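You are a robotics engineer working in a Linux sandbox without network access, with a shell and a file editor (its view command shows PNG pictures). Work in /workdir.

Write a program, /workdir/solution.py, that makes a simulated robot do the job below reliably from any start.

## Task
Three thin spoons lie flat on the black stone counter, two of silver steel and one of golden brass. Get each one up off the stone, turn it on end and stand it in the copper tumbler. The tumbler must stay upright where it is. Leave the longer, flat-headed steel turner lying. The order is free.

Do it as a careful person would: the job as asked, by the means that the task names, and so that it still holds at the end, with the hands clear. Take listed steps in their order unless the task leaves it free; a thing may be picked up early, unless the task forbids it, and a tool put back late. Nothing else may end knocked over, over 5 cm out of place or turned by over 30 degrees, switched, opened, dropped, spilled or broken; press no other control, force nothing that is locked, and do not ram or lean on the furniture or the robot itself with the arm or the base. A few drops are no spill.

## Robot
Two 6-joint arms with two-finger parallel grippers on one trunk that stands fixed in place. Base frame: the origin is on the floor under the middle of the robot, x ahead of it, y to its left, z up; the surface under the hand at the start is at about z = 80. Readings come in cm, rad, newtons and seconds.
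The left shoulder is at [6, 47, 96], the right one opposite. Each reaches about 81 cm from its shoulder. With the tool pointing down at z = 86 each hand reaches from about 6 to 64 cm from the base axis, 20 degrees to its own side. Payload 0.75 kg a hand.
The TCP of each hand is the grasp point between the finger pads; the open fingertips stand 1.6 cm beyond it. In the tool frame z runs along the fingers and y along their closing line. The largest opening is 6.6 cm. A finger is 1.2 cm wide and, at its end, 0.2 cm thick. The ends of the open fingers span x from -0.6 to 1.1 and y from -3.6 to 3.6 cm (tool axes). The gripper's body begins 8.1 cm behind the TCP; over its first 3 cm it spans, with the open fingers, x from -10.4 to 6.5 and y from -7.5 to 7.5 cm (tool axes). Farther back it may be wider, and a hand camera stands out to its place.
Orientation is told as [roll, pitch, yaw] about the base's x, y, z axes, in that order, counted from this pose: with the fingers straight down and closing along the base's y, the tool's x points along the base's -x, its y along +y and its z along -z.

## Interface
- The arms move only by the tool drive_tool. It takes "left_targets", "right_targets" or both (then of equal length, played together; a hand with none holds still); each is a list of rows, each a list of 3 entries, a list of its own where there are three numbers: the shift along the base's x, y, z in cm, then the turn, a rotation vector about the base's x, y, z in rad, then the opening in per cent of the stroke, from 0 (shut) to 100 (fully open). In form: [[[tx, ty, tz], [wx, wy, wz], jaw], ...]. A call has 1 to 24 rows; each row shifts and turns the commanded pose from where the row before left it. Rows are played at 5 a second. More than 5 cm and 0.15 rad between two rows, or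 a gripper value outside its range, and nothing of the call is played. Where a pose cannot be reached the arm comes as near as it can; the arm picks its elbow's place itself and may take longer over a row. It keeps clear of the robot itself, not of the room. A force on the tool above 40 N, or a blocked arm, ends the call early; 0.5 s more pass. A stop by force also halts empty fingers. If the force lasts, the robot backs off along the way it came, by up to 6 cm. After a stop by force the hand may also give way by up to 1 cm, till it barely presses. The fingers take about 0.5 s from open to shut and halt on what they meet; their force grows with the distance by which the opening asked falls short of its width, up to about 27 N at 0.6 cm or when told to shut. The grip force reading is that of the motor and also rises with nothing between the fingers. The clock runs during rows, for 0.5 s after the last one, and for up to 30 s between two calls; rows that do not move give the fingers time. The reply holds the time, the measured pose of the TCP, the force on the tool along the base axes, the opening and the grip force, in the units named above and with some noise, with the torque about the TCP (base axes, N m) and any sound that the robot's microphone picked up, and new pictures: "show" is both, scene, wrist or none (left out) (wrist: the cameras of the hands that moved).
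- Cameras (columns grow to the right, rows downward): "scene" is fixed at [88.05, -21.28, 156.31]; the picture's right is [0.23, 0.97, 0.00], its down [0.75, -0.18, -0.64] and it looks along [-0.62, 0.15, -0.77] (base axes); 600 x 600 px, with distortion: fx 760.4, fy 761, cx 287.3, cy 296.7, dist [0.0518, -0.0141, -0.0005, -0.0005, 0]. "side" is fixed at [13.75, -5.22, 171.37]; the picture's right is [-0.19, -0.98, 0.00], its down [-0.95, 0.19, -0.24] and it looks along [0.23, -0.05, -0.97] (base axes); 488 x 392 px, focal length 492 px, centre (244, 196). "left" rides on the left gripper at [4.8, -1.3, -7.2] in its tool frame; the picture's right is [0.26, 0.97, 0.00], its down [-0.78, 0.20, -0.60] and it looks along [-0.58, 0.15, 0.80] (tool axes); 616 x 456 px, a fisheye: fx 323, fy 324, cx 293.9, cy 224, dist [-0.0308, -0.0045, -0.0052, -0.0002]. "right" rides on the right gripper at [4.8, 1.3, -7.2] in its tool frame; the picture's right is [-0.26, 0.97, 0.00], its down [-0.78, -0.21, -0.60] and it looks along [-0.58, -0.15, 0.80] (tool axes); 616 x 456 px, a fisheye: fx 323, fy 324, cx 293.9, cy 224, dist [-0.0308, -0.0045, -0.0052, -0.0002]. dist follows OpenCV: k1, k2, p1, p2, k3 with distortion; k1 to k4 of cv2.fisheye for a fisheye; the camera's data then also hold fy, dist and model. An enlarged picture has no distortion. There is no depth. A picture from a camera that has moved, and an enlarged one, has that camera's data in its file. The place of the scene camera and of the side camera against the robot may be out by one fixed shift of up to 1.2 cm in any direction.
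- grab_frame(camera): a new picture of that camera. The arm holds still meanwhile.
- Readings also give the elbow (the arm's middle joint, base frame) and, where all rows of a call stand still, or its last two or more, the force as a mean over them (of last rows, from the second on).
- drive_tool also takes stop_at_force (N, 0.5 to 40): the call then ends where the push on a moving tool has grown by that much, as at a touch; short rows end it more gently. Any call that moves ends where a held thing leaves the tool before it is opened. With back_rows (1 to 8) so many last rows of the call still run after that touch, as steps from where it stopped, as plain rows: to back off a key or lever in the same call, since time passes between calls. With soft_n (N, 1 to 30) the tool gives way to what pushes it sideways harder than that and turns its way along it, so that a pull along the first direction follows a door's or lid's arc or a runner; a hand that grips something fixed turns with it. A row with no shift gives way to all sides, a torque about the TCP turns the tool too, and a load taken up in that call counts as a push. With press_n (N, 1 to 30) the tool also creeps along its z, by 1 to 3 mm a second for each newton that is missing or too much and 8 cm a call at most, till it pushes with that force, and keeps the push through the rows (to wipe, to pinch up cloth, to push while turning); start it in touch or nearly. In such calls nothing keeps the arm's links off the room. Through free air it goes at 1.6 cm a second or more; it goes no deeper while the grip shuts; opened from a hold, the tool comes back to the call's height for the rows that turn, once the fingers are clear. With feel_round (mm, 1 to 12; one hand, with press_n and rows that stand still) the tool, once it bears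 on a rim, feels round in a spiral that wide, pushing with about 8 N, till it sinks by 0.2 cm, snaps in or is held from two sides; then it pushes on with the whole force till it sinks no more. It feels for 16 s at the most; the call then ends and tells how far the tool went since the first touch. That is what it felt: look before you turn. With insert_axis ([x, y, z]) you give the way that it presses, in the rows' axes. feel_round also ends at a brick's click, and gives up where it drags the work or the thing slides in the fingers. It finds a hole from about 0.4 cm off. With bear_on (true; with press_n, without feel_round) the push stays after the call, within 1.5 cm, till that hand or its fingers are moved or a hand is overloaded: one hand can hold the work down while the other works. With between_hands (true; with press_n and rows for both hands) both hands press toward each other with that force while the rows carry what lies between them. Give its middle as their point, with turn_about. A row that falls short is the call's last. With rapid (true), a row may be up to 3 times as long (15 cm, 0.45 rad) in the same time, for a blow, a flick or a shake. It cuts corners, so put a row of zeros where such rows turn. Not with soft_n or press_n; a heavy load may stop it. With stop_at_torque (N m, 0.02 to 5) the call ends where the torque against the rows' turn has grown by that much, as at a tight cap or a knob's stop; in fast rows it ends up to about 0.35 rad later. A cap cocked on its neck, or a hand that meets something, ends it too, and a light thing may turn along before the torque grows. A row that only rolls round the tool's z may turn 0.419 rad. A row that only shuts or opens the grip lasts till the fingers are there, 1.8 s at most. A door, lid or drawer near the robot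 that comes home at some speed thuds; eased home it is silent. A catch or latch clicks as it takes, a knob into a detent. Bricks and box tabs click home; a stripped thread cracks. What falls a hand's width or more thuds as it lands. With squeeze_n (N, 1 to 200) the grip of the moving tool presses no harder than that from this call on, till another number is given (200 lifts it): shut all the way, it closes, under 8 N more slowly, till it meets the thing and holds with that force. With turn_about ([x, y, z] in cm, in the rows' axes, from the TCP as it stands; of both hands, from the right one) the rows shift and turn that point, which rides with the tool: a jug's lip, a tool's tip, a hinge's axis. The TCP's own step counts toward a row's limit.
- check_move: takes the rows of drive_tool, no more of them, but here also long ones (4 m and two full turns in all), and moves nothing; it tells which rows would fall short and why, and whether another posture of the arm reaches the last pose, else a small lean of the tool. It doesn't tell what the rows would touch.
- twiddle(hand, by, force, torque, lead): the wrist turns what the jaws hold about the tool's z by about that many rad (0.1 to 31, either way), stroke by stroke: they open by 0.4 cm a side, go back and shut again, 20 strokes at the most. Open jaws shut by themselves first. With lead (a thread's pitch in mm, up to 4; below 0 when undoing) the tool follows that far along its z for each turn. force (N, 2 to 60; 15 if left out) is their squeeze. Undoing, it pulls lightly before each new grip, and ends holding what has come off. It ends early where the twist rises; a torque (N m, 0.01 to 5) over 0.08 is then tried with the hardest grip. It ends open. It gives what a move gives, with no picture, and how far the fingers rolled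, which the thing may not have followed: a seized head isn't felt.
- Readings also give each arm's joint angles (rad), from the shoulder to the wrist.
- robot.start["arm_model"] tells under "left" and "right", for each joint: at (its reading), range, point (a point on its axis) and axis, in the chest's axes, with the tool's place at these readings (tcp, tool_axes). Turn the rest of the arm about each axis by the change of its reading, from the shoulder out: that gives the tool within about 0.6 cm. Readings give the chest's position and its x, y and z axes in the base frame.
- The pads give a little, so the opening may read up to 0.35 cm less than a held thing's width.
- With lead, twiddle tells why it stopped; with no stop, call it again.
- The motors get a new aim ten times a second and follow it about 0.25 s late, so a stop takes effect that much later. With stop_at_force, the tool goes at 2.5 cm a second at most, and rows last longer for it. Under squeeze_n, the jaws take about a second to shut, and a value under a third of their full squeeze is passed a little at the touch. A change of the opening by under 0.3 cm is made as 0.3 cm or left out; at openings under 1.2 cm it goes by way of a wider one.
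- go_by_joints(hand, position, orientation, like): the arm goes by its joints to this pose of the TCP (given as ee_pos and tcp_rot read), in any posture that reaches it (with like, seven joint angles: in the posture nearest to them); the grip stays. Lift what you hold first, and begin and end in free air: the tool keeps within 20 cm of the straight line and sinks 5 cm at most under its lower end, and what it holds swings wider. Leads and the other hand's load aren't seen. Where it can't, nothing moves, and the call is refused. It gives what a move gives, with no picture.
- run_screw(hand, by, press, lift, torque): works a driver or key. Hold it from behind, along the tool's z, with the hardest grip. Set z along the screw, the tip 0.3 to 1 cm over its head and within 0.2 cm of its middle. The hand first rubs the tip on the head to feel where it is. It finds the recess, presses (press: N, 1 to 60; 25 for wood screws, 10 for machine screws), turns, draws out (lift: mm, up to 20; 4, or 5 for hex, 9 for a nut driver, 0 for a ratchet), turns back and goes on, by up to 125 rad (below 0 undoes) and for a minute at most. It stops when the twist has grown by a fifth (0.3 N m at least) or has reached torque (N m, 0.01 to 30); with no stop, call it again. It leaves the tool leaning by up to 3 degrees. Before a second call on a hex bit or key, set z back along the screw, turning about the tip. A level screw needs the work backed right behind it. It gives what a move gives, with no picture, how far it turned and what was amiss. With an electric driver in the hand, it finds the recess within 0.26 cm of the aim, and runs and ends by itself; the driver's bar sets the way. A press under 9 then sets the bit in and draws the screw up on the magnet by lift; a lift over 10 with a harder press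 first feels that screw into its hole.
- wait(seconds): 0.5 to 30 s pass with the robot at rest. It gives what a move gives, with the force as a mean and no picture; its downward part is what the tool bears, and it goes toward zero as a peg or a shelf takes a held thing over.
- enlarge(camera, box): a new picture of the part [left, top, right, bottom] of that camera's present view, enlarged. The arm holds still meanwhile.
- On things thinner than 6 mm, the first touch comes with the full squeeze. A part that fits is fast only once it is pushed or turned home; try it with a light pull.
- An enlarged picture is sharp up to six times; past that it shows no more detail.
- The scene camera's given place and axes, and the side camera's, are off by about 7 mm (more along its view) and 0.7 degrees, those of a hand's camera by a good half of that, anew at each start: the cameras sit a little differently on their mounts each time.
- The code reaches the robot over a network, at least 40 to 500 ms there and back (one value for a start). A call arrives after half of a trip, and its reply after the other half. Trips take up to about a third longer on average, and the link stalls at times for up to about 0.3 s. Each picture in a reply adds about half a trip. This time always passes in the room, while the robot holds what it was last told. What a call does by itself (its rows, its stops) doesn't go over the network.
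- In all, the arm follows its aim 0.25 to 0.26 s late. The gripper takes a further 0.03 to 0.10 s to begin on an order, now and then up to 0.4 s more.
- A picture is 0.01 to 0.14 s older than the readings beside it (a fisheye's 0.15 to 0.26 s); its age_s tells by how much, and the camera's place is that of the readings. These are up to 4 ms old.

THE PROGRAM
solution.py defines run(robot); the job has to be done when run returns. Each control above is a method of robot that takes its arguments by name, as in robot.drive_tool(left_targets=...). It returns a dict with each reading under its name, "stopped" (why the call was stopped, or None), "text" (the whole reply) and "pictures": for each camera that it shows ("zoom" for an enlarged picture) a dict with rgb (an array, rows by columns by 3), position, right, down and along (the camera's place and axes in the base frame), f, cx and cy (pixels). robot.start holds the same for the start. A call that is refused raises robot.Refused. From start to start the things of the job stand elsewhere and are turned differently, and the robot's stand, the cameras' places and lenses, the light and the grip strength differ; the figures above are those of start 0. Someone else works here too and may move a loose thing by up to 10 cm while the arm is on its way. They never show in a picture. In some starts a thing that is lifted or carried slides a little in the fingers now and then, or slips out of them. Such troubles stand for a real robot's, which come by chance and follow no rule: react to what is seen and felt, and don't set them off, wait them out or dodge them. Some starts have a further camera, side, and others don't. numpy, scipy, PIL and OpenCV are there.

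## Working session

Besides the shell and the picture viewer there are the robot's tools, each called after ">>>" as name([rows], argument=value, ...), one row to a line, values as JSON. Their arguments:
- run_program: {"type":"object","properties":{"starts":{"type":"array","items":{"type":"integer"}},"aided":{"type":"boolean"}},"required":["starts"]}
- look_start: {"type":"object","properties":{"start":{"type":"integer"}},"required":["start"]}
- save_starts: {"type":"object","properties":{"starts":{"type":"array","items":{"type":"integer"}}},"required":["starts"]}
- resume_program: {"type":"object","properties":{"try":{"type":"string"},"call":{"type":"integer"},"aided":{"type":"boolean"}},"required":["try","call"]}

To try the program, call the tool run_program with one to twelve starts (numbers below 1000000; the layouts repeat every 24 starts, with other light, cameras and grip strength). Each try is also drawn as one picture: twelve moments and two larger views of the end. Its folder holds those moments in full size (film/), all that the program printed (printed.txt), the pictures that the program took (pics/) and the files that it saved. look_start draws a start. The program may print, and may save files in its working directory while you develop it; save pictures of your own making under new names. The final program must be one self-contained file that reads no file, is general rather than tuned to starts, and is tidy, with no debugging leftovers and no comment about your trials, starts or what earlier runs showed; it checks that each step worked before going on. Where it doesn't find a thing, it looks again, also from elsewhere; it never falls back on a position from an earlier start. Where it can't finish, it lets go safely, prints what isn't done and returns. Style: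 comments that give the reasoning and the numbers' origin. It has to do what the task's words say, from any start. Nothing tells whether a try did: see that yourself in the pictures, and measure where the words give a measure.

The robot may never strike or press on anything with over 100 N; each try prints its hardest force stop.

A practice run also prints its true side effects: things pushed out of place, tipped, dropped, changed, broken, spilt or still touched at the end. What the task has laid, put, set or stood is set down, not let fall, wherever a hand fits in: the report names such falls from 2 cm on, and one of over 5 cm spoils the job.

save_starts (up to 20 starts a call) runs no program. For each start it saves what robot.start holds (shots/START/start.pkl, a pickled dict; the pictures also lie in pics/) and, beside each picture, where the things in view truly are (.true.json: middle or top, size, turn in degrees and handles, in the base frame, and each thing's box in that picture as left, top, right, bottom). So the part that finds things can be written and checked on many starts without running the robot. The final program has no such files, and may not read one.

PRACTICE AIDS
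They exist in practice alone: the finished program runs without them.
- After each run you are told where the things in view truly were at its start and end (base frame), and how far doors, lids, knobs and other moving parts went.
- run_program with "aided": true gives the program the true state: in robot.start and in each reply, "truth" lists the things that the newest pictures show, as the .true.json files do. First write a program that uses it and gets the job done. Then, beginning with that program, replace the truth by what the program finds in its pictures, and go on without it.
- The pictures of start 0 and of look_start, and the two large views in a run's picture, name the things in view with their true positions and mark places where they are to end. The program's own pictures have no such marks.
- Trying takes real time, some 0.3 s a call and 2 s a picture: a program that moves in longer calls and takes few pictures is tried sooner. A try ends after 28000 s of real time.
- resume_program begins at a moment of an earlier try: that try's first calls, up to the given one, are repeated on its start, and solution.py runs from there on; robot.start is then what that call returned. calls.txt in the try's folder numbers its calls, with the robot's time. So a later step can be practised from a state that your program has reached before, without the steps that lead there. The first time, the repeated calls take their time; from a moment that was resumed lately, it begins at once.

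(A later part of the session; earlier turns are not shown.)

```bash
cd /workdir && cat src/p3_move.py src/p4_plan.py
```

```text
# ---------------------------------------------------------------------------------------------
# What is known of the counter.
# ---------------------------------------------------------------------------------------------

COUNTER = np.array([48.0, 0.0])     # the middle of the part that the arms reach


class Room:
    def __init__(self):
        self.stove_side = -30.0     # the y at which the stove begins; cautious until it is seen
        self.rim = None             # the centre of the tumbler's rim
        self.rim_is_rough = True    # until a hand's camera has measured it
        self.stood = 0
        self.lean_to = None         # the heading in which the standing spoons lean
        self.lying = []
        self.views = []             # the pictures in which they were sought
        self.failures = []          # (place of a spoon, grasp that failed on it)

    def note_spoons(self, view, nip=None):
        """Add the lying spoons that a picture shows beyond doubt."""
        self.views.append(view)
        yaws = np.radians(np.arange(0, 360, 4))
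        for spoon, match, sides in find_spoons(view, COUNTER, 56, yaws, (STEEL, BRASS), nip):
            spoon = spoon if nip is None else spoon.levelled(nip)
            on_counter = 22 < spoon.middle[0] < 80 and abs(spoon.middle[1]) < 55
            # Two cameras may differ by some cm about the same spoon, but hardly about its heading.
            known = any(norm(s.middle - spoon.middle) < 6 and abs(wrap(s.yaw - spoon.yaw)) < 0.4 for s in self.lying)
            if match > 0.56 and sides > 0.75 and on_counter and not known:
                self.lying.append(spoon)

    def note_tumbler(self, views):
        """Whether the pictures show the tumbler. A measured place stays unless they are over 4 cm from it."""
        rims = [rim for rim in (find_rim(view, COUNTER, 42, 0.01) for view in views) if rim is not None]
        if rims and (self.rim_is_rough or gap_between(rims, self.rim) > 4):
            self.rim = np.mean([rim for rim in rims if norm(rim - rims[0]) < 6], axis=0)
            self.rim_is_rough = True
        return bool(rims)

    def failed_on(self, spoon):
        return [grasp for place, grasp in self.failures if norm(place - spoon.middle) < 4]

    def worth_trying(self):
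        return [spoon for spoon in self.lying if len(self.failed_on(spoon)) < 5]

    def is_bare(self, target):
        """Whether nothing bright, such as the turner, lies within 4 cm of a spoon's new place."""
        spoons = np.vstack([spoon.spine for spoon in self.lying])
        plane = plane_grid(target.middle, 13, STONE_Z)
        for view in self.views:
            top = cv2.medianBlur(view.brightness(plane), 5)
            bright = plane[top > np.median(top) + 0.8]      # over twice as bright as the stone
            bright = bright[norm(bright[:, None, :2] - spoons[:, :2]).min(axis=1) > 4]
            tumbler_pixels = (RIM_R + 1.8) * view.focal[0] / norm(view.eye - self.rim)
            bright = bright[norm(view.project(bright) - view.project(self.rim)) > tumbler_pixels]
            if len(bright) and gap_between(bright, target.spine) < 4:
                return False
        return True

    def clearance(self, points):
        """The least distance of these points from what stands higher than the stone."""
        x, y, z = points.T
        gaps = [np.maximum(x - 20, z - STONE_Z - 4),                                # the robot's own table
                np.max([48 - x, y - self.stove_side, z - STOVE_Z - 5], axis=0)]     # the stove with its grates
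        if self.rim is not None:
            gaps.append(np.maximum(norm(points[:, :2] - self.rim[:2]) - RIM_R, z - RIM_Z))
            if self.lean_to is not None:
                handles = self.rim + RIM_R * level(self.lean_to)
                gaps.append(np.maximum(norm(points[:, :2] - handles[:2]) - 3.0, z - STONE_Z - BRASS))
        return np.min(gaps)


# ---------------------------------------------------------------------------------------------
# Moving. A pose is the place of the nip, where the very fingertips meet, and the tool's axes.
# ---------------------------------------------------------------------------------------------

DOWN = np.diag([-1.0, 1.0, -1.0])   # the tool's axes at orientation zero
NIP = np.array([0.55, 0.0, 1.5])    # in the tool frame, as the hands' cameras show it
OPEN = 6.6
STILL = ([0, 0, 0], [0, 0, 0])


def attitude(heading, lean):
    """Tool axes with the camera facing this heading and the fingers swung that way from straight down."""
    return rot_z(heading) @ rot_y(-lean) @ DOWN


def hand_hull(jaw):
    """Points on the outside of a hand, in tool axes from the nip, after the robot's given measures."""
    fingers = [(x, side * (jaw / 2 + 0.3 + 3.5 * t), 1.6 - 9.7 * t) for t in np.linspace(0, 1, 6)
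               for x in (-0.6 - 3.5 * t, 1.1 + 2.5 * t) for side in (-1, 0, 1)]
    rail = list(product((-4.5, 0, 4.5), (-7.5, -4, 0, 4, 7.5), (-8.1, -11.1)))
    motor = list(product((-10.4, -7.5, 6.5), (-3.2, 0, 3.2), (-8.1, -11.1)))
    camera = list(product((3.3, 6.5), (-3, 0, 3), (-6.5,)))
    wrist = [(4.5 * np.cos(a), 4.5 * np.sin(a), z) for z in (-14, -18, -22) for a in np.arange(8) * np.pi / 4]
    return np.array(fingers + rail + motor + camera + wrist) - NIP


class Arm:
    """One arm: its geometry, read from the robot's own model, and its moves."""

    def __init__(self, robot, name, room):
        self.robot, self.name, self.room = robot, name, room
        self.reading = robot.start
        self.jaw = OPEN
        self.held = None            # the spoon in the fingers, in tool axes from the nip
        self.taken_at = None        # the pose in which it was pinched
        model = robot.start["arm_model"][name]
        self.real = [i for i, axis in enumerate(model["axis"]) if norm(axis) > 0.5]     # one joint is a dummy
        self.limits = np.array(model["range"])[self.real]
        points, at = np.array(model["point"])[self.real], np.array(model["at"])[self.real]
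        self.shoulder = np.array(robot.start["chest position"]) + points[1]
        self.sign = np.sign(model["axis"][0][2])        # the arms count their turning joints in mirror image
        upper = points[2] - points[1]
        self.upper, self.fore = norm(upper), norm(points[4] - points[2])
        self.hand = np.array([0, 0, norm(model["tcp"] - points[4])]) + NIP
        self.crank = np.arctan2(upper @ level(self.sign * at[0]), upper[2]) - at[1]     # the elbow is set off

    @property
    def axes(self):
        return Rotation.from_euler("xyz", self.reading[self.name + "_tcp_rot"]).as_matrix() @ DOWN

    @property
    def nip(self):
        return np.array(self.reading[self.name + "_ee_pos"]) + self.axes @ NIP

    @property
    def joints(self):
        return np.array(self.reading[self.name + "_joint angles"])[self.real]

    @property
    def width(self):
        return self.reading[self.name + "_gripper_width"]

    @property
    def spoon(self):
        """The held spoon in the base frame."""
        return self.held.moved(self.nip, self.axes)

    def in_tool(self, spoon):
        return spoon.moved(-self.nip).moved(0, self.axes.T)

    def chain(self, q):
        """Elbow, wrist, nip and tool axes at the joint angles q."""
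        base = rot_z(self.sign * q[0])
        fore = base @ rot_y(q[1] + q[2])
        axes = fore @ rot_z(self.sign * q[3]) @ rot_y(q[4]) @ rot_z(self.sign * q[5])
        elbow = self.shoulder + self.upper * (base @ rot_y(q[1] + self.crank))[:, 2]
        wrist = elbow + self.fore * fore[:, 2]
        return elbow, wrist, wrist + axes @ self.hand, axes

    def solve(self, nip, axes, spare=0.3):
        """The joint angles for a pose, elbow up and wrist well bent, or None.

        spare is the room (cm) kept for later corrections; at the 15 cm from the wrist to the
        fingers each cm of it is 0.07 rad at the joints' limits.
        """
        wrist = nip - axes @ self.hand - self.shoulder
        span = norm(wrist)
        if not 12 < span < self.upper + self.fore - spare:
            return None
        yaw = np.arctan2(wrist[1], wrist[0])
        bend = np.arccos((span ** 2 - self.upper ** 2 - self.fore ** 2) / (2 * self.upper * self.fore))
        lift = np.arccos(wrist[2] / span) - np.arctan2(self.fore * np.sin(bend), self.upper + self.fore * np.cos(bend))
        m = (rot_z(yaw) @ rot_y(lift + bend)).T @ axes
        q = np.array([self.sign * yaw, lift - self.crank, bend + self.crank, self.sign * np.arctan2(m[1, 2], m[0, 2]),
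                      np.arccos(np.clip(m[2, 2], -1, 1)), self.sign * np.arctan2(m[2, 1], -m[2, 0])])
        margin = 0.02 + 0.07 * spare
        inside = np.all(q > self.limits[:, 0] + margin) and np.all(q < self.limits[:, 1] - margin)
        return q if inside and q[4] > 0.2 + margin else None

    def body(self, q, hull):
        """Points on the hand and along the forearm's underside."""
        elbow, wrist, nip, axes = self.chain(q)
        return np.vstack([nip + hull @ axes.T, np.linspace(wrist, elbow, 7) - 4 * UP])

    def reaches(self, poses, spare, jaw=None):
        """The postures for poses in a row, or None. With a jaw, the hand must also be clear of the room."""
        postures = [self.solve(nip, axes, spare) for nip, axes in poses]
        if any(q is None for q in postures) or np.abs(np.diff(postures, axis=0)).max(initial=0) > 0.7:
            return None
        if jaw is not None:
            hull = hand_hull(jaw)
            if min(self.room.clearance(self.body(q, hull)) for q in postures) < 0.8 + 0.6 * spare:
                return None
        return np.array(postures)

    def route(self, goal):
        """Poses from here to the posture goal, lifted over what is in the way.

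        The tool turns as it would if the joints went evenly, so no joint meets its limit. Its place
        is drawn from that wide arc as near to the straight line as the reach allows. A held spoon
        goes low for most of the way, so that it can't fall far.
        """
        hull, centre = hand_hull(self.jaw), np.zeros(3)
        if self.held is not None:
            hull, centre = np.vstack([hull, self.held.spine]), self.held.middle

        def room_at(q):
            points = self.body(q, hull)
            return min(self.room.clearance(points), points[:, 2].min() - STONE_Z)

        share = np.linspace(0, 1, 25)
        index = np.arange(len(share))
        poses = [self.chain(q)[2:] for q in self.joints + np.outer(share, goal - self.joints)]
        arc = np.array([nip + axes @ centre for nip, axes in poses])
        line = arc[0] + np.outer(share, arc[-1] - arc[0])
        if self.held is not None:
            line[:, 2] = np.maximum(arc[0, 2] - 25 * share, arc[-1, 2] - 40 * (1 - share)).clip(arc[[0, -1], 2].min())
        # 4.5 cm covers the soft arm's lag; near the ends no more room can be asked than they have.
        at_ends = np.minimum(room_at(self.joints) + 12 * share, room_at(goal) + 12 * (1 - share)) - 0.2
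        for margin, straight in product((4.5, 3.0, 1.5), (1.0, 0.6, 0.3, 0.0)):
            path, need = arc + straight * (line - arc), np.minimum(margin, at_ends)

            def posture(i, lift):
                return self.solve(path[i] - poses[i][1] @ centre + lift * UP, poses[i][1], 0.1)

            def fits(i, lift):
                q = posture(i, lift)
                return q is not None and room_at(q) > need[i]

            lifts = np.array([next((lift for lift in range(24) if fits(i, lift)), np.inf) for i in index])
            if np.isinf(lifts).any():
                continue
            lifts = np.max(lifts - 1.5 * np.abs(index[:, None] - index), axis=1)    # ramps instead of steps
            lifted = [posture(i, lifts[i]) for i in index]
            if all(q is not None for q in lifted) and np.abs(np.diff(lifted, axis=0)).max() < 0.45:
                return [self.chain(q)[2:] for q in lifted + [goal]]
        raise Trouble("there is no free way for the %s arm" % self.name)

    def play(self, steps, **options):
        """Play (shift, turn) steps with the present jaw. Returns whether they ran to their end."""
        rows = [[list(map(float, shift)), list(map(float, turn)), 100 * self.jaw / OPEN] for shift, turn in steps]
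        for first in range(0, len(rows), 24):
            self.reading = self.robot.drive_tool(**{self.name + "_targets": rows[first:first + 24]}, **options)
            if self.reading["stopped"]: dbg("STOP", self.reading["stopped"][:90])  # DBG
            if self.held is not None and self.width < 0.25:     # half of the thinnest part of a handle
                self.held = None
                raise Trouble("the spoon slipped out of the fingers")
            if self.reading["stopped"]:
                return False
        return True

    def follow(self, poses, stride=3.5, swing=0.13):
        """Go through poses in rows of at most this size.

        The rows start from the measured pose but add to the commanded one. So each call also makes
        up for the sag and friction that the last one left.
        """
        steps, last, last_axes = [], self.nip - self.axes @ NIP, self.axes
        for nip, axes in poses:
            tcp = nip - axes @ NIP
            shift, turn = tcp - last, rot_vector(axes @ last_axes.T)
            count = int(max(norm(shift) / stride, norm(turn) / swing)) + 1
            steps += [(shift / count, turn / count)] * count
            last, last_axes = tcp, axes
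        return self.play(steps + [STILL])

    def move(self, nip, axes, stride=1.5, within=1.0, tries=2):
        """Go straight to a pose near by. Friction alone can trip the force limit, so one stop is forgiven."""
        stops = 0
        for _ in range(tries):
            while not self.follow([(nip, axes)], stride, 0.04 * stride):
                stops += 1
                if stops > 1:
                    raise Trouble("the %s arm was stopped: %s" % (self.name, self.reading["stopped"]))
            if norm(self.nip - nip) < within:
                break

    def rise(self, height):
        goal, axes = self.nip + height * UP, self.axes
        for _ in range(5):
            self.follow([(goal + 0.7 * UP, axes)], 1.2)     # friction swallows the first part of the way
            if self.nip[2] > goal[2] - 1:
                return
        raise Trouble("the %s hand does not rise" % self.name)

    def travel(self, nip, axes):
        goal = self.solve(nip, axes, 0.15)
        if goal is None:
            raise Trouble("a pose is out of the %s arm's reach" % self.name)
        for _ in range(3):
            poses, kept = self.route(goal), [(self.nip, self.axes)]
            for pose, after in zip(poses, poses[1:]):       # thinned out to about one pose a row
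                if norm(after[0] - kept[-1][0]) > 3.4 or norm(rot_vector(after[1] @ kept[-1][1].T)) > 0.125:
                    kept.append(pose)
            if self.follow(kept[1:] + poses[-1:]):
                return
            self.rise(2)
        raise Trouble("the %s arm was stopped on its way" % self.name)

    def grip(self, jaw):
        self.jaw = jaw
        self.play([STILL] * 3)

    def press(self, jaw, rows):
        """Bear on the stone while the fingers go to this opening; 6 N stands out from the friction."""
        self.jaw = jaw
        return self.play([STILL] * rows, press_n=6, insert_axis=[0, 0, -1])

    def look(self):
        return View(self.robot.grab_frame(camera=self.name)["pictures"][self.name])

    def park(self):
        """Go high up before the shoulder, where the hand hides nothing of the counter."""
        home = self.shoulder + [20, 0, 12]
        self.jaw = OPEN
        if norm(self.nip - home) > 5:
            self.travel(home, attitude(0, 0))


# ---------------------------------------------------------------------------------------------
# Planning: which arm takes a spoon how, and from which side it comes to the tumbler.
# ---------------------------------------------------------------------------------------------

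GRIP_AT = 2.6       # from the handle's end; with the bowl on the floor the nip is 3.5 cm over the rim
PINCH_Z = STONE_Z + HANDLE_THICK / 2
PICK_JAW = 3.4      # leaves 1.2 cm on each side of a handle
HOVER = 2.0         # the height of a spoon's tip over the rim while the hand takes aim

# The more the fingers lean towards the bowl, the less the hand has to turn to hang the spoon; the
# less they lean, the better their ends lie against the handle's edges. Best first.
LEANS = np.radians([20, 30, 10])

# For the first, second and third spoon: how far ahead of the floor's middle its tip goes, and its
# tilt. Each handle is let go close to the far side of the rim, so all come to lean the same way,
# and each bowl goes down 1 cm before the last one instead of onto it.
PLACES = [(0.7, 0.13), (-0.3, 0.19), (-1.2, 0.24)]

Grasp = namedtuple("Grasp", "arm along swing lean")         # swing: the hand's heading less the spoon's
Plan = namedtuple("Plan", "cost grasp approach target")     # a heading to the tumbler, or else a new place


def grasp_poses(spoon, grasp, back=1.0):
    """The poses for looking at a spoon, over it and pinching it.

    To show the whole spoon, the first is set back to its rear end, and farther the more the hand
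    leans; back is the share of that way to go.
    """
    heading = spoon.yaw + grasp.swing
    axes = attitude(heading, grasp.lean)
    point = np.append(spoon.at(grasp.along)[:2], PINCH_Z)
    behind = np.max((point - spoon.spine) @ level(heading))
    way = back * max(behind - 1.2 + 6.5 * grasp.lean, 0)
    return [(point - way * level(heading) + 7 * UP, axes), (point + 4 * UP, axes), (point, axes)]


def looking_pose(spoon, grasp, spare):
    """The best pose for looking that the arm reaches, and what it lacks of the whole way back; or None."""
    for back in (1.0, 0.6, 0.3):
        poses = grasp_poses(spoon, grasp, back)
        if grasp.arm.reaches(poses[:2], spare / 2, OPEN) is not None:
            return poses[0], 1 - back
    return None


def in_hand(lean, length):
    """Where a spoon will sit in a hand that takes it from behind with this lean."""
    axes = attitude(0, lean).T
    return Spoon(axes @ [-GRIP_AT, 0, HANDLE_THICK / 2], axes, length)


def hang(held, tip, approach, tilt=0.0):
    """The pose that has the held spoon's tip at this place and its handle upright but for a tilt ahead."""
    pitch = np.arctan2(held.axes[2, 0], -held.axes[0, 0])
    axes = attitude(approach + np.pi, pitch - np.pi / 2 + tilt)
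    return tip - axes @ held.tip, axes


def strain(postures):
    """A cost for a nearly straight wrist or elbow, which answer small corrections with wide swings."""
    return 2 * max(0, 0.7 - postures[:, 4].min()) + max(0, 0.9 - postures[:, 2].min())


class Planner:
    """Costs are in about rad of awkwardness; a failure with the same grasp counts as 1."""

    def __init__(self, arms, room):
        self.arms, self.room = arms, room
        self.approaches = {(arm, lean): self.approach(arm, lean) for arm in arms for lean in LEANS}

    def approach(self, arm, lean):
        """The cost and heading of the best way to the tumbler, or None; best is the way the spoons lean."""
        room, found = self.room, []
        tilt = PLACES[min(room.stood, 2)][1]
        stages = ((BRASS, HOVER + 8, 0), (STEEL, HOVER, 0), (BRASS, HOVER, tilt), (STEEL, -DEPTH, tilt))
        for approach in np.radians(np.arange(-150, 151, 10)):
            poses = [hang(in_hand(lean, length), room.rim + height * UP, approach, t) for length, height, t in stages]
            postures = arm.reaches(poses, 2.5 if room.rim_is_rough else 1.8)
            if postures is not None:
                found.append((abs(wrap(approach - (room.lean_to or 0))) + strain(postures), approach))
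        return min(found, default=None)

    def grasp_cost(self, spoon, grasp, spare):
        postures = grasp.arm.reaches(grasp_poses(spoon, grasp)[1:], spare, PICK_JAW)
        look = None if postures is None else looking_pose(spoon, grasp, spare)
        return None if look is None else strain(postures) + look[1] + self.room.failed_on(spoon).count(grasp)

    def standing(self, spoon, spare):
        """The best plan to take a spoon from behind its handle and stand it, or None."""
        plans = []
        for arm, (rank, lean) in product(self.arms, enumerate(LEANS)):
            grasp, way = Grasp(arm, GRIP_AT, 0, lean), self.approaches[arm, lean]
            cost = None if way is None else self.grasp_cost(spoon, grasp, spare)
            if cost is not None:
                plans.append(Plan(cost + way[0] + 0.25 * rank, grasp, way[1], None))
        return min(plans, key=lambda plan: plan.cost, default=None)

    def shifting(self, spoon, spare):
        """The best plan to lay a spoon where it can be stood from, or None.

        For this, any grip on the handle will do: from either end, and askew by up to 0.6 rad, as
        the closing fingers square the spoon.
        """
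        grasps = []
        for arm, along, flip, skew, lean in product(self.arms, (GRIP_AT, 5, 7.5, spoon.length - 5.5), (0, np.pi),
                                                    (0, -0.3, 0.3, -0.6, 0.6), np.radians([15, 0, 30, -15, 40])):
            grasp = Grasp(arm, along, flip + skew, lean)
            cost = self.grasp_cost(spoon, grasp, spare)
            if cost is not None:
                grasps.append((cost + abs(lean - 0.25) + 2 * abs(skew), grasp))
        grasps.sort(key=lambda pair: pair[0])
        targets = [Spoon.lying((x, y), spoon.length / 2, yaw, spoon.length) for x, y, yaw
                   in product(range(38, 56, 4), range(-32, 33, 4), np.radians(np.arange(-180, 180, 20)))]
        efforts = [norm(t.middle - spoon.middle) / 20 + abs(wrap(t.yaw - spoon.yaw)) / 4 for t in targets]
        best = None
        for effort, target in sorted(zip(efforts, targets), key=lambda pair: pair[0]):
            if not grasps or (best and effort + grasps[0][0] > best.cost):
                break
            then = self.standing(target, 3.5) if self.has_room(target, spoon) else None
            if then is None:
                continue
            for cost, grasp in grasps:
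                total = effort + cost + then.cost / 2
                if best and total > best.cost:
                    break
                if grasp.arm.reaches(grasp_poses(target, squared(grasp))[1:], 1.5, PICK_JAW) is not None:
                    if self.room.is_bare(target):
                        best = Plan(total, grasp, None, target)
                    break
        return best

    def has_room(self, target, spoon):
        """Whether a new place is short of the counter's edge and the sink, and leaves the hand 6 cm all round."""
        x, y, _ = target.spine.T
        others = [other for other in self.room.lying if norm(other.middle - spoon.middle) > 4]
        return (x.min() > 35 and np.abs(y).max() < 35 and self.room.clearance(target.spine) > 6
                and all(gap_between(target.spine, other.spine) > 6 for other in others))

    def plan(self, spoon, spare):
        """A shift takes a further pick, so it is worth it only where standing at once costs over 2."""
        standing = self.standing(spoon, spare)
        if standing and standing.cost < 2:
            return standing
        return self.shifting(spoon, spare) or standing


def squared(grasp):
    """A grasp as it is once the fingers have shut and turned the spoon square."""
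    return grasp._replace(swing=np.pi * round(grasp.swing / np.pi))
```

```bash
cd /workdir && cat src/p5_job.py
```

```text
# ---------------------------------------------------------------------------------------------
# At the stone: picking a spoon up and laying it down.
# ---------------------------------------------------------------------------------------------

def sight_spoon(spoon, grasp):
    """Find a spoon with the hand's camera, also where someone has moved it by up to 10 cm.

    Its length is taken as known: from so close, a longer spoon looks just like a tilted one.
    """
    arm, look = grasp.arm, looking_pose(spoon, grasp, 0.3)
    if look is None:
        raise Trouble("the %s hand has no room to look at the spoon" % arm.name)
    arm.travel(*look[0])
    bowl, yaws, found = spoon.at(spoon.length - BOWL_A), spoon.yaw + np.radians(np.arange(-24, 25, 4)), []
    for seen, match, sides in find_spoons(arm.look(), bowl, 22, yaws, [spoon.length], arm.nip):
        off = norm(seen.middle - spoon.middle)
        # In the expected place the handle is proof enough: a bowl over the counter's edge shows badly.
        if (match > 0.55 and off < 11) or (match > 0.25 and sides > 0.8 and off < 3.5):
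            found.append((off / 20 - match, seen))
    dbg("sight", [(round(f[0], 2), (f[1].middle - spoon.middle).round(1).tolist(), f[1].length) for f in found], tag="sight", arm=arm)  # DBG
    if not found:
        raise Trouble("there is no spoon where one was seen")
    return min(found, key=lambda pair: pair[0])[1]


def track(arm, spoon):
    """The lying spoon fitted anew from closer by, where the fingers hide about half of it."""
    view = arm.look()
    spoon, seen = fit_spoon(view, spoon, arm.nip, [0.6, 0.6, 0.4, 0.01, 0.02, 0.05])
    shown = view.shows(spoon.outline()[0])
    end, sides, bowl = (seen[part].sum() / max(shown[part].sum(), 4)
                        for part in (Spoon.END, Spoon.SIDES, Spoon.BOWL))
    dbg("  track", round(end, 2), round(sides, 2), round(bowl, 2), quiet=sides > 0.5 and end + bowl > 0.5)  # DBG
    if sides < 0.4 or end + bowl < 0.4:
        raise Trouble("the spoon is no longer under the hand")
    return spoon


def straddle(spoon, grasp):
    """Bring the open fingertips down to the stone on both sides of the handle, by eye."""
    arm = grasp.arm
    point, axes = grasp_poses(spoon.levelled(arm.nip), grasp)[2]

    def go(height, stride):
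        if not arm.follow([(point + height * UP, axes)], stride, 0.04 * stride):
            raise Trouble("the hand met something on its way down")

    go(4, 1.5)
    if norm(arm.nip - point - 4 * UP) > 2:
        go(4, 1.5)
    for height in (2.2, 1.8, 1.6, 1.6):     # above the centimetre by which the arm may sink too far
        go(height, 1.0)
        spoon = track(arm, spoon)
        flat = spoon.levelled(arm.nip)
        point, axes = grasp_poses(flat, grasp)[2]
        point[2] = np.clip(flat.end[2] - HANDLE_THICK / 2, PINCH_Z - 0.5, PINCH_Z + 0.8)
        along, across, above = flat.axes.T @ (arm.nip - point)
        dbg(" near", np.array([along, across, above]), tag="near", arm=arm, spoon=spoon)  # DBG
        if abs(along) < 0.5 and abs(across) < 0.4 and above < 2.8 and norm(rot_vector(axes @ arm.axes.T)) < 0.05:
            break
    # The handle is only 3 mm thick, so the fingers must not close in before they have stopped sinking.
    arm.press(arm.jaw, 10)
    for _ in range(4):
        before = arm.nip[2]
        arm.press(arm.jaw, 5)
        if before - arm.nip[2] < 0.05:
            break
    spoon = track(arm, spoon)
    along, across, above = spoon.axes.T @ (arm.nip - spoon.at(grasp.along))
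    dbg(" down", np.array([along, across, above]), "z", arm.nip[2].round(2), tag="down", arm=arm, spoon=spoon)  # DBG
    if abs(along) > 1.3 or abs(across) > 1.0 or above > 0.9:
        raise Trouble("the fingertips came down beside the mark")
    return spoon


def refit(arm, sigma):
    """Measure how the spoon sits in the fingers; a fit without the handle's end, or askew, is left out."""
    spoon, seen = fit_spoon(arm.look(), arm.spoon, arm.nip, sigma, (0.6, 0.4, 0.25, 0.15, 0.15))
    held = arm.in_tool(spoon)
    if seen[Spoon.END].mean() >= 0.5 and abs(held.axes[1, 0]) < 0.07:
        arm.held = held
    dbg(" refit", held.end, held.axes[:, 0].round(3).tolist(), [round(seen[k].mean(), 2) for k in (Spoon.END, Spoon.SIDES, Spoon.BOWL)], "w", arm.width, tag="refit", arm=arm, spoon=spoon)  # DBG


def pick(spoon, grasp):
    """Pinch a sighted spoon by its handle's edges and lift it."""
    arm, skew = grasp.arm, abs(np.sin(grasp.swing))
    arm.jaw = PICK_JAW + 2 * skew       # a handle that lies askew needs more room
    spoon = straddle(spoon, grasp)
    arm.press(2.0 + 1.5 * skew, 5)      # in two steps, as the tool goes no deeper while the grip shuts
    if not arm.press(0, 6):
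        arm.grip(0)                     # a stop by force halts the fingers too
    dbg(" shut w", arm.width, "z", arm.nip[2].round(2))  # DBG
    if not 0.3 < arm.width < 1.15:      # a handle is 0.5 to 0.95 cm wide, and the pads give
        raise Trouble("the fingers did not catch the handle")
    # Shutting has turned the spoon square and pushed it to the middle.
    held = arm.in_tool(spoon)
    ahead, normal = held.axes[:, 0], held.axes[:, 2]
    askew = np.arcsin(ahead[1]) * np.sign(np.cross(normal, ahead)[1])
    held = held.moved(0, rot(-askew * normal), held.at(-held.end @ ahead))
    arm.held, arm.taken_at = held.moved([0, -held.end[1], 0]), (arm.nip, arm.axes)
    if grasp.swing == 0:
        refit(arm, [0.3, 0.4, 0.1, 0.01, 0.01, 0.02])
    arm.rise(3)
    if grasp.swing == 0:
        refit(arm, [0.3, 0.1, 0.1, 0.01, 0.08, 0.02])   # off the stone, its weight may swing it down


def lay_down(arm, nip, axes):
    """Lay the held spoon on the stone; the pose is one in which it lies there."""
    arm.travel(nip + 3.5 * UP, axes)
    arm.move(nip + UP, axes, 0.8, tries=1)
    for _ in range(3):
        before = arm.nip[2]
        arm.move(nip - 0.2 * UP, axes, 0.4, tries=1)
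        above = arm.nip[2] - nip[2]
        if above < 0.3 or (above < 1.0 and before - arm.nip[2] < 0.1):      # arrived, or held up by the stone
            break
    arm.held = None
    arm.grip(2.5)
    arm.rise(5)


# ---------------------------------------------------------------------------------------------
# At the tumbler.
# ---------------------------------------------------------------------------------------------

class Visit:
    """One arm's work over the tumbler. Places are (ahead, left, up) from the centre of the rim."""

    def __init__(self, arm, approach):
        self.arm, self.room, self.approach = arm, arm.room, approach
        self.bend = np.eye(3)       # how the hand is truly turned against its readings, in tool axes
        self.outlook = None         # a pose from which the empty hand sees the rim

    def sight_rim(self, half):
        centre = find_rim(self.arm.look(), self.room.rim, half, height_doubt=2.0)
        if centre is None:
            self.room.rim_is_rough = True
            raise Trouble("the tumbler is not where it was seen")
        return centre

    def measure(self, held):
        """Measure the rim and the hand's bend, with the empty hand posed as if it held the spoon.

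        A bend of 4 degrees puts a spoon's tip 1 cm off. It shows when the hand sinks: the rim then
        seems to move sideways. The hand comes from above to both sightings, so that the joints'
        friction and play are the same in both, and as they will be with the spoon.
        """
        arm, room = self.arm, self.room

        def over(extra):
            return hang(held, np.append(room.rim[:2], RIM_Z + HOVER + extra), self.approach)

        arm.travel(*next((over(extra) for extra in (12, 10) if arm.solve(*over(extra)) is not None), over(8)))
        for _ in range(3):
            arm.move(*over(8), within=2)
            high, high_nip, before = self.sight_rim(14), arm.nip, room.rim
            room.rim = np.append(high[:2], RIM_Z)
            if gap_between(high, before) < 3:
                break
        arm.move(high_nip - 8 * UP, arm.axes, within=1.5)
        low, sunk = self.sight_rim(4), arm.nip - high_nip
        turn = np.cross(sunk + high - low, sunk) / max(norm(sunk), 4) ** 2
        turn = rot(turn * min(1, 0.12 / (norm(turn) + 1e-9)))       # the readings are off by 7 degrees at most
        room.rim, room.rim_is_rough = arm.nip + turn @ (low - arm.nip), False
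        self.bend, self.outlook = arm.axes.T @ turn @ arm.axes, (arm.nip + 2 * UP, arm.axes)
        dbg("rim", room.rim, "high", high, "low", low, "plumb", np.degrees(rot_vector(turn)), tag="rim", arm=arm, plumb=turn)  # DBG

    def pose(self, place, tilt=0.0):
        """The pose that puts the held spoon's tip at this place."""
        tip = self.room.rim + rot_z(self.approach) @ place
        return hang(self.arm.held.moved(0, self.bend), tip, self.approach, tilt)

    def tip(self):
        arm = self.arm
        return rot_z(-self.approach) @ (arm.nip + arm.axes @ self.bend @ arm.held.tip - self.room.rim)

    def check_rim(self, view):
        """Whether the rim is where it was measured; spoon and fingers hide half of it or more."""
        arm = self.arm
        expected = arm.nip + arm.axes @ self.bend.T @ arm.axes.T @ (self.room.rim - arm.nip)
        centre, share = fit_rim(view, expected, [0.5, 0.5, 0.02], (0.9, 0.6, 0.4, 0.25, 0.15))
        dbg(" over", round(share, 2), centre - expected, "tip", self.tip(), "w", arm.width, tag="over", arm=arm, rim=centre)  # DBG
        if share > 0.2:
            self.room.rim = self.room.rim + centre - expected
        return share > 0.2

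    def check_slide(self, view):
        slide = find_slide(view, self.arm.spoon)
        dbg(" slide", slide if slide is None else round(slide, 2), quiet=slide is not None and abs(slide) < 0.3)  # DBG
        if slide is not None:
            self.arm.held = self.arm.held.nudged([slide, 0, 0, 0, 0, 0])

    def hover(self):
        """Carry the spoon over the tumbler, and see whether either has moved on the way."""
        arm = self.arm
        arm.travel(*self.pose([-1, 0, HOVER + 3]))
        arm.move(*self.pose([0, 0, HOVER]), 1.0)
        view = arm.look()
        in_place = self.check_rim(view)
        self.check_slide(view)
        sag = find_sag(view, arm.spoon, arm.nip)
        dbg(" sag", sag if sag is None else round(np.degrees(sag), 1))  # DBG
        # Where the bowl is hidden, count on the 1.5 degrees that the pads give under the spoon's weight.
        arm.held = arm.held.nudged([0, 0, 0, 0, np.radians(1.5) if sag is None else sag, 0])
        if not in_place:
            # A finger can hide nearly all of the rim; the camera sees past it from its own side.
            aside = np.sign(level(self.approach + np.pi / 2) @ (view.eye - arm.nip))
            arm.move(*self.pose([0, 2.5 * aside, HOVER]), 1.0)
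            if not self.check_rim(arm.look()):
                self.room.rim_is_rough = True
                raise Trouble("the tumbler is not under the spoon")

    def centre(self, place, tilt):
        """Bring the tip within 0.4 cm of a place; 1 cm off, the bowl would still pass the rim."""
        for _ in range(5):
            self.arm.move(*self.pose(place, tilt), 1.0, tries=1)
            if gap_between(self.tip(), place) < 0.4:
                break
        dbg(" centred", self.tip(), tag="centred", arm=self.arm, look=True)  # DBG
        if place[2] > 0 and gap_between(self.tip(), place) > 1.0:
            raise Trouble("the arm can't hold the spoon over its place")

    def lower(self, ahead, left, tilt):
        """Lower the spoon till it stands on something. Returns the height of its tip over the floor.

        The force reading is too rough to feel that, but the soft arm tells it by falling behind:
        1.5 cm is a push of about 8 N. The first, long move takes up the friction.
        """
        arm, lag = self.arm, 0
        arm.move(*self.pose([ahead, left, -4.5], tilt), 0.8, tries=1)
        for _ in range(8):
            height = self.tip()[2]
            lowest = max(-DEPTH, height - (arm.nip[2] - self.room.rim[2] - 1.6))    # the fingers stay off the rim
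            if height < lowest + 0.3 or lag > 1.5:
                break
            goal = max(height - 1.2, lowest)
            arm.move(*self.pose([ahead, left, goal], tilt), 0.6, tries=1)
            lag = max(lag + self.tip()[2] - goal, 0)
            dbg("  in", self.tip(), round(lag, 2), tag="in", arm=arm, quiet=lag < 0.5)  # DBG
        if lag > 0.5:
            arm.play([(lag * UP, STILL[1]), STILL])     # or the hand would spring down as it lets go
        self.check_slide(arm.look())
        dbg(" bottom", self.tip(), tag="bottom", arm=arm)  # DBG
        return self.tip()[2] + DEPTH

    def insert(self):
        """Put the bowl on the floor. Where it lands on another bowl, 1.2 cm up or more, try beside it."""
        foot, tilt = PLACES[min(self.room.stood, 2)]
        start = HOVER
        for ahead, left in ((foot, 0), (foot - 0.8, 0), (foot - 0.4, 0.6), (foot - 0.4, -0.6)):
            self.centre([ahead, left, start], tilt)
            height = self.lower(ahead, left, tilt)
            if height < 1.2:
                return
            start = -1.5
        if height > 3.5:        # up to a bowl's length it rests on the other bowls, well inside
            raise Trouble("the spoon does not go down into the tumbler")

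    def stand_spoon(self):
        arm, room = self.arm, self.room
        try:
            self.hover()
            self.insert()
        except Trouble:
            # What slips out right over the tumbler can only go in; the next survey would show otherwise.
            if arm.held is not None or gap_between(arm.nip, room.rim) > RIM_R:
                raise
        arm.held = None
        arm.grip(2.2)           # no wider, beside the other handles
        room.stood += 1
        if room.lean_to is None:
            room.lean_to = self.approach
        arm.move(arm.nip - 3 * level(self.approach) + 7 * UP, arm.axes, within=3)   # up and away from the handle
        arm.jaw = OPEN
        arm.move(*self.outlook, 2.5, within=3)
        self.sight_rim(4)       # the tumbler is still upright in its place
        dbg(" after", tag="after", arm=arm)  # DBG


# ---------------------------------------------------------------------------------------------
# The job.
# ---------------------------------------------------------------------------------------------

class Job:
    def __init__(self, robot):
        self.robot, self.room = robot, Room()
        self.arms = [Arm(robot, name, self.room) for name in ("left", "right")]
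        self.stove_sought = False

    def find_stove(self):
        """The stove stands on the right, beyond the fixed cameras' view; its side is seen to about 3 cm."""
        arm, self.stove_sought = self.arms[1], True
        for y in (-46, -36):
            arm.travel(np.array([33, y, STONE_Z + 35]), attitude(0, 0.65))
            side = find_stove_side(arm.look())
            dbg("stove", side)  # DBG
            if side is not None:
                self.room.stove_side = side + 3
                break

    def survey(self):
        """Look the counter over. Returns whether there is a tumbler and a spoon to work on."""
        room = self.room
        for arm in self.arms:
            arm.park()
        room.lying, room.views = [], []
        for camera in ("scene", "side"):
            if camera in self.robot.start["pictures"]:
                room.note_spoons(View(self.robot.grab_frame(camera=camera)["pictures"][camera]))
        has_tumbler = room.note_tumbler(room.views) or not room.rim_is_rough
        dbg("survey", room.rim, [(s.middle[:2].round(0).tolist(), round(np.degrees(s.yaw)), s.length) for s in room.lying], tag="survey")  # DBG
        # What the fixed cameras miss is sought with the hands' cameras, from well above the handles.
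        for arm in self.arms:
            if has_tumbler and (room.worth_trying() or room.stood >= 3):
                break
            for x, y, lean in ((30, 34, 0.1), (40, 32, 0.3), (40, 10, 0.3), (30, 10, 0.1)):
                arm.travel(np.array([x, np.sign(arm.shoulder[1]) * y, STONE_Z + 28]), attitude(0, lean))
                room.note_spoons(arm.look(), arm.nip)
                has_tumbler = has_tumbler or room.note_tumbler(room.views[-1:])
                dbg("search", room.rim, [(s.middle[:2].round(0).tolist(), round(np.degrees(s.yaw)), s.length) for s in room.lying], tag="search")  # DBG
            arm.park()
        return has_tumbler and bool(room.worth_trying())

    def work_on(self, spoon):
        """Stand a spoon or shift it; the plan is made anew where a closer look shows that it won't do."""
        room = self.room
        for spare in (1.5, 0.8, 0.8):       # less is needed once things have been seen from close by
            planner = Planner(self.arms, room)
            plan = planner.plan(spoon, spare) or planner.plan(spoon, 0.4)
            if plan is None:
                room.failures += [(spoon.middle, None)] * 2
                raise Trouble("a spoon lies out of reach")
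            grasp, arm = plan.grasp, plan.grasp.arm
            dbg("PLAN", arm.name, grasp.along, round(grasp.swing, 2), round(np.degrees(grasp.lean)), round(np.degrees(plan.approach)) if plan.target is None else (plan.target.middle[:2], round(np.degrees(plan.target.yaw))))  # DBG
            for other in self.arms:
                if other is not arm:
                    other.park()
            if plan.target is None:
                visit = Visit(arm, plan.approach)
                visit.measure(in_hand(grasp.lean, spoon.length))
            if planner.grasp_cost(spoon, grasp, 0.3) is None:
                continue
            room.failures.append((spoon.middle, grasp))     # taken back once it has worked
            seen = sight_spoon(spoon, grasp)
            spoon = seen.levelled(arm.nip)
            if arm.reaches(grasp_poses(spoon, grasp)[1:], 0.4, PICK_JAW) is None:
                continue
            pick(seen, grasp)
            if plan.target is None:
                visit.stand_spoon()
            else:
                nip, axes = grasp_poses(plan.target, squared(grasp))[2]
                lay_down(arm, np.append(nip[:2], arm.taken_at[0][2]), axes)
            room.failures.pop()
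            return

    def make_safe(self):
        """After trouble: lay a held spoon back where it lay, and take the fingers off the stone."""
        for arm in self.arms:
            if arm.held is not None:
                if gap_between(arm.spoon.tip, self.room.rim) < RIM_R + 1:       # out of the tumbler first
                    arm.rise(max(self.room.rim[2] + 3 - arm.spoon.tip[2], 1))
                lay_down(arm, *arm.taken_at)
            elif arm.nip[2] < STONE_Z + 4:
                arm.grip(PICK_JAW)
                arm.rise(5)

    def step(self):
        """One round of looking and working. Returns whether there was anything left to do."""
        room = self.room
        self.make_safe()
        if not self.stove_sought:
            self.find_stove()
        if not self.survey():
            return False
        # The spoon nearest to the tumbler goes first, before handles stand in the hand's way.
        self.work_on(min(room.worth_trying(),
                         key=lambda spoon: (len(room.failed_on(spoon)) // 2, gap_between(spoon.spine, room.rim))))
        return True

    def run(self):
        setbacks = (Trouble, self.robot.Refused)
        for _ in range(25):     # three spoons take seven rounds at most where nothing goes wrong
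            try:
                if not self.step():
                    break
            except setbacks as trouble:
                print("Trying again:", trouble)
        try:
            self.make_safe()
            for arm in self.arms:
                arm.park()
        except setbacks as trouble:
            print("Not done: the hands are not clear:", trouble)
        missing = max(3 - self.room.stood, len(self.room.lying))
        if missing:
            print("Not done: %d of the 3 spoons could not be stood in the tumbler." % missing)


def run(robot):
    Job(robot).run()
```

```bash
cd /workdir && cat dev/t_col2.py; echo ------; cat dev/t_col3.py; echo ------; cat dev/common.py; echo ------; cat dev/build.py; echo -----; cat dev/hook.py; echo -----; cat dev/t_plan.py; ls runs shots | head -80
```

```text
import sys,os; sys.path.insert(0,'/workdir/dev')
from lg import *
from common import load
from build import s as SRC
exec(SRC)
rows=[]
def do(v,T,nip,name,mid=COUNTER,half=56):
    for sp,m,sd in find_spoons(v,mid,half,np.radians(np.arange(0,360,4)),(STEEL,BRASS),nip):
        f=sp if nip is None else sp.levelled(nip)
        if m<.56 or f.middle[0]>80: continue
        d=min([(norm((np.array(t['centre'])-f.middle)[:2]),t['name']) for t in T if 'spoon' in t['name'] and t['centre'][2]<81],default=(99,''))
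        if d[0]>6: continue
        H=sp.at(np.linspace(1,sp.length-4.5,14))[:,None]+np.outer([-.2,0,.2],sp.axes[:,1])
        c=sp.at(sp.length-BOWL_A); o=sp.bowl_outline(np.linspace(0,6.28,14,endpoint=False))[0]
        B=c+(o-c)[:,None]*np.array([.3,.55,.8])[:,None]
        px=v.project(sp.outline()[0]); a,b=np.maximum(px.min(0)-6,0).astype(int),px.max(0).astype(int)+6
        rows.append(dict(name=name,brass='brass' in d[1],long=sp.length==BRASS,H=sample(v.rgb,v.project(H)).reshape(-1,3),B=sample(v.rgb,v.project(B)).reshape(-1,3),im=v.rgb[a[1]:b[1],a[0]:b[0]].astype(np.uint8)))
def nipof(C,n):
    h=C[n][1]['camera']; p=C[n-1][2]; R=Rotation.from_euler('xyz',p[h+'_tcp_rot']).as_matrix()@DOWN
    return np.array(p[h+'_ee_pos'])+R@NIP
if sys.argv[1]=='f':
    for n in range(40):
        st,T=load(n)
        for c in ('scene','side'):
            if c in st['pictures']: do(View(st['pictures'][c]),T,None,f'f{n}{c}')
    for r in sorted(glob.glob('runs/008*')+glob.glob('runs/010*')):
        r=os.path.basename(r); C=calls(L(r))
        for i in [i for i,(n,k,o) in enumerate(C) if n=='grab_frame' and k['camera'] in('scene','side')][:2]:
            do(View(pic(C[i][2])),C[i][2]['truth'],None,f'p{r[9:]}:{i}')
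else:
    for r in sorted(glob.glob('runs/008*')+glob.glob('runs/01[01]*')):
        r=os.path.basename(r); log=L(r); C=calls(log); TT=tags(log)
        for n,k,o in [t for t in TT if t[1]['name']=='sight'][:6]:
            nip=nipof(C,n); do(View(pic(o)),o['truth'],nip,f'w{r[9:]}:{n}',nip[:2],24)
        for n,k,o in [t for t in TT if t[1]['name']=='search'][-8:-4]:
            do(View(pic(o)),o['truth'],nipof(C,n),f's{r[9:]}:{n}')
pickle.dump(rows,open(f'/tmp/col_{sys.argv[1]}.pkl','wb'))
------
import pickle,numpy as np
np.set_printoptions(precision=2,suppress=True,linewidth=200)
R=pickle.load(open('/tmp/col_f.pkl','rb'))+pickle.load(open('/tmp/col_w.pkl','rb'))
def q(c): return np.log((c[:,1]+10)/(c[:,2]+10))
def q1(c): return np.log((c[:,0]+10)/(c[:,2]+10))
F={'bowlGB50':lambda r:np.median(q(r['B'])),'bowlGB75':lambda r:np.percentile(q(r['B']),75),'allGB75':lambda r:np.percentile(q(np.vstack([r['B'],r['H']])),75),'allRB75':lambda r:np.percentile(q1(np.vstack([r['B'],r['H']])),75),'allRB90':lambda r:np.percentile(q1(np.vstack([r['B'],r['H']])),90)}
for kind in 'fpws':
    S=[r for r in R if r['name'][0]==kind]
    print(kind,len(S),'wrong len',[r['name']+'BS'[not r['brass']] for r in S if r['brass']!=r['long']])
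    for n,f in F.items():
        print('   ',n,'steel top',np.sort([f(r) for r in S if not r['brass']])[-4:],'brass low',np.sort([f(r) for r in S if r['brass']])[:8])
------
import pickle, json, glob, numpy as np, cv2, os
def load(s):
    st=pickle.load(open(f'/workdir/shots/{s}/start.pkl','rb'))
    things={}
    for f in glob.glob(f'/workdir/shots/{s}/pics/*.true.json'):
        for t in json.load(open(f))['things']:
            key=(t['name'],tuple(t.get('centre',t.get('top'))))
            things[key]=t
    return st,list(things.values())
------
import sys,glob
raw=''.join(open(f).read() for f in sorted(glob.glob('/workdir/src/p*.py')))
s=''.join(l for l in raw.splitlines(True) if not l.rstrip().endswith('# DBG'))
if __name__=='__main__':
    open('/workdir/solution.py','w').write(raw+open('/workdir/dev/hook.py').read() if 'dev' in sys.argv else s)
-----


# ---- development wrapper (logging only)
import pickle, traceback, re, builtins
_LINES = []


def print(*a):
    dbg('PRINT', *a); builtins.print(*a)


_R = None


def _pack(o):
    o = dict(o)
    if o.get("pictures"):
        o["pictures"] = {c: dict(p, rgb=cv2.imencode(".png", np.asarray(p["rgb"]))[1]) for c, p in o["pictures"].items()}
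    return o


class Rec:
    def __init__(s, robot):
        s.r = robot; s.start = robot.start; s.Refused = robot.Refused; s.log = [("start", {}, _pack(robot.start))]; s.last = robot.start

    def __getattr__(s, n):
        f = getattr(s.r, n)
        def g(**k):
            o = f(**k); s.log.append((n, k, _pack(o))); s.last = o
            return o
        return g


def dbg(*a, tag=None, arm=None, quiet=False, look=False, **k):
    extra = ""
    if look and "truth" in _R.start:
        arm.look()
    if tag:
        k = {n: (dict(end=v.end, axes=v.axes, length=v.length) if isinstance(v, Spoon) else v) for n, v in k.items()}
        if arm is not None:
            k.update(arm=arm.name, nip=arm.nip, axes=arm.axes, held=None if arm.held is None else dict(end=arm.held.end, axes=arm.held.axes, length=arm.held.length))
        _R.log.append(("tag", dict(name=tag, **k), None))
    T = _R.last.get("truth") or []
    if tag in ("centred", "bottom", "after"):
        cup = [t for t in T if t["name"] == "copper tumbler"]
        for t in T:
            if cup and "spoon" in t["name"] and t["centre"][2] > 82:
                extra += " T(%s y%d t%d f%.1f)" % ((np.array(t["centre"]) - cup[0]["centre"])[:2].round(1), t["yaw"], t["tilt"], t["foot_top_z"][0])
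    if not quiet:
        line = " ".join(map(str, ["%d|" % (sum(n != "tag" for n, _, _ in _R.log) - 1), *a, extra]))
        _LINES.append(re.sub(r"np.float64\(([^)]*)\)", r"\1", line))


_run = run


def run(robot):
    global _R
    np.set_printoptions(precision=1, suppress=True, linewidth=250)
    _R = Rec(robot)
    try:
        _run(_R)
    finally:
        pickle.dump(_R.log, open("log.pkl", "wb")); open("dbg.txt", "w").write("\n".join(_LINES) + "\n")
-----
import sys,time; sys.path.insert(0,'dev')
from common import load
from build import s as SRC
exec(SRC)
np.set_printoptions(precision=1,suppress=True,linewidth=200)
STOVE={0:-53,3:-48,9:-58,10:-53,12:-48,18:-48,21:-33,19:-48,20:-58,22:-58}
class Fake:
    def __init__(s,st): s.start=st
def setq(arm,q):
    _,_,nip,R=arm.chain(q); o=dict(arm.reading); qq=np.zeros(7); qq[arm.real]=q
    o[arm.name+'_joint angles']=qq; o[arm.name+'_ee_pos']=nip-R@NIP; o[arm.name+'_tcp_rot']=Rotation.from_matrix(R@DOWN).as_euler('xyz'); arm.reading=o
def go(arm,nip,R):
    q=arm.solve(nip,R,.15); P=arm.route(q); setq(arm,q)
    c=np.array([p+r@(arm.held.middle if arm.held is not None else np.zeros(3)) for p,r in P]); return c
def sim(j,sp,depth=0):
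    t0=time.time(); pl=Planner(j.arms,j.room); p=pl.plan(sp,1.5) or pl.plan(sp,.4); room=j.room
    if p is None: return 'NOPLAN'
    g=p.grasp; arm=g.arm; out='%s%d c%.1f'%(arm.name[0],round(np.degrees(g.lean)),p.cost)
    try:
        arm.held=None; arm.jaw=OPEN; home=(arm.shoulder+[20,0,12],attitude(0,0)); setq(arm,arm.solve(*home))
        if p.target is None: go(arm,*hang(in_hand(g.lean,sp.length),room.rim+10*UP,p.approach)); setq(arm,arm.solve(*hang(in_hand(g.lean,sp.length),room.rim+2*UP,p.approach)))
        go(arm,*looking_pose(sp,g,.3)[0]); setq(arm,arm.solve(*grasp_poses(sp,g)[1])); arm.jaw=0
        if p.target is not None:
            h=in_hand(g.lean,sp.length); arm.held=h.moved(0,rot(squared(g).swing*h.axes[:,2]))
            C=go(arm,*grasp_poses(p.target,squared(g))[1]); arm.held=None; arm.jaw=OPEN; go(arm,*home)
            room.lying=[s for s in room.lying if s is not sp]+[p.target]
            return 'SHIFT(%s sw%.1f)>'%(out,g.swing)+(sim(j,p.target,1) if not depth else '??')
        arm.held=in_hand(g.lean,sp.length); C=go(arm,*hang(arm.held,room.rim+5*UP-level(p.approach),p.approach)); arm.held=None; arm.jaw=OPEN; go(arm,*home)
        if room.lean_to is None: room.lean_to=p.approach
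        room.lying=[s for s in room.lying if s is not sp]; room.stood+=1
        return out+' a%d'%(round(np.degrees(p.approach)))
    except Trouble as e: return out+' TROUBLE '+str(e)
if __name__=='__main__':
  for n in range(int(sys.argv[1]),int(sys.argv[2])):
    st,T=load(n); j=Job(Fake(st)); j.room.rim_is_rough=len(sys.argv)>3; j.room.stove_side=STOVE.get(n,-45)+5
    j.room.rim=np.array([t for t in T if t['name']=='copper tumbler'][0]['centre'][:2]+[RIM_Z])
    j.room.lying=[Spoon.lying(np.array(t['centre']),(t['size'][0]+.55)/2,np.radians(t['yaw']),t['size'][0]+.55) for t in T if 'spoon' in t['name']]
    print(n,' | '.join(sim(j,sp) for sp in sorted(j.room.lying,key=lambda s:gap_between(s.spine,j.room.rim))),flush=True)
runs:
003_start0
004_start3
004_start4
005_start0
005_start1
005_start2
005_start5
005_start6
005_start7
005_start8
005_start9
006_start2
006_start5
006_start9
007_start0
007_start2
008_start1
008_start12
008_start13
008_start14
008_start16
008_start17
008_start21
008_start22
008_start3
008_start5
008_start8
008_start9
009_start0
009_start10
009_start12
009_start18
009_start19
009_start20
009_start21
009_start22
009_start3
009_start9
010_start10
010_start11
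010_start15
010_start16
010_start18
010_start19
010_start20
010_start21
010_start23
010_start4
010_start6
010_start7
011_start24
011_start25
011_start34
011_start38
011_start43
011_start47

shots:
0
1
10
11
12
13
14
15
16
17
18
19
2
20
21
22
23
24
25
26
27
```

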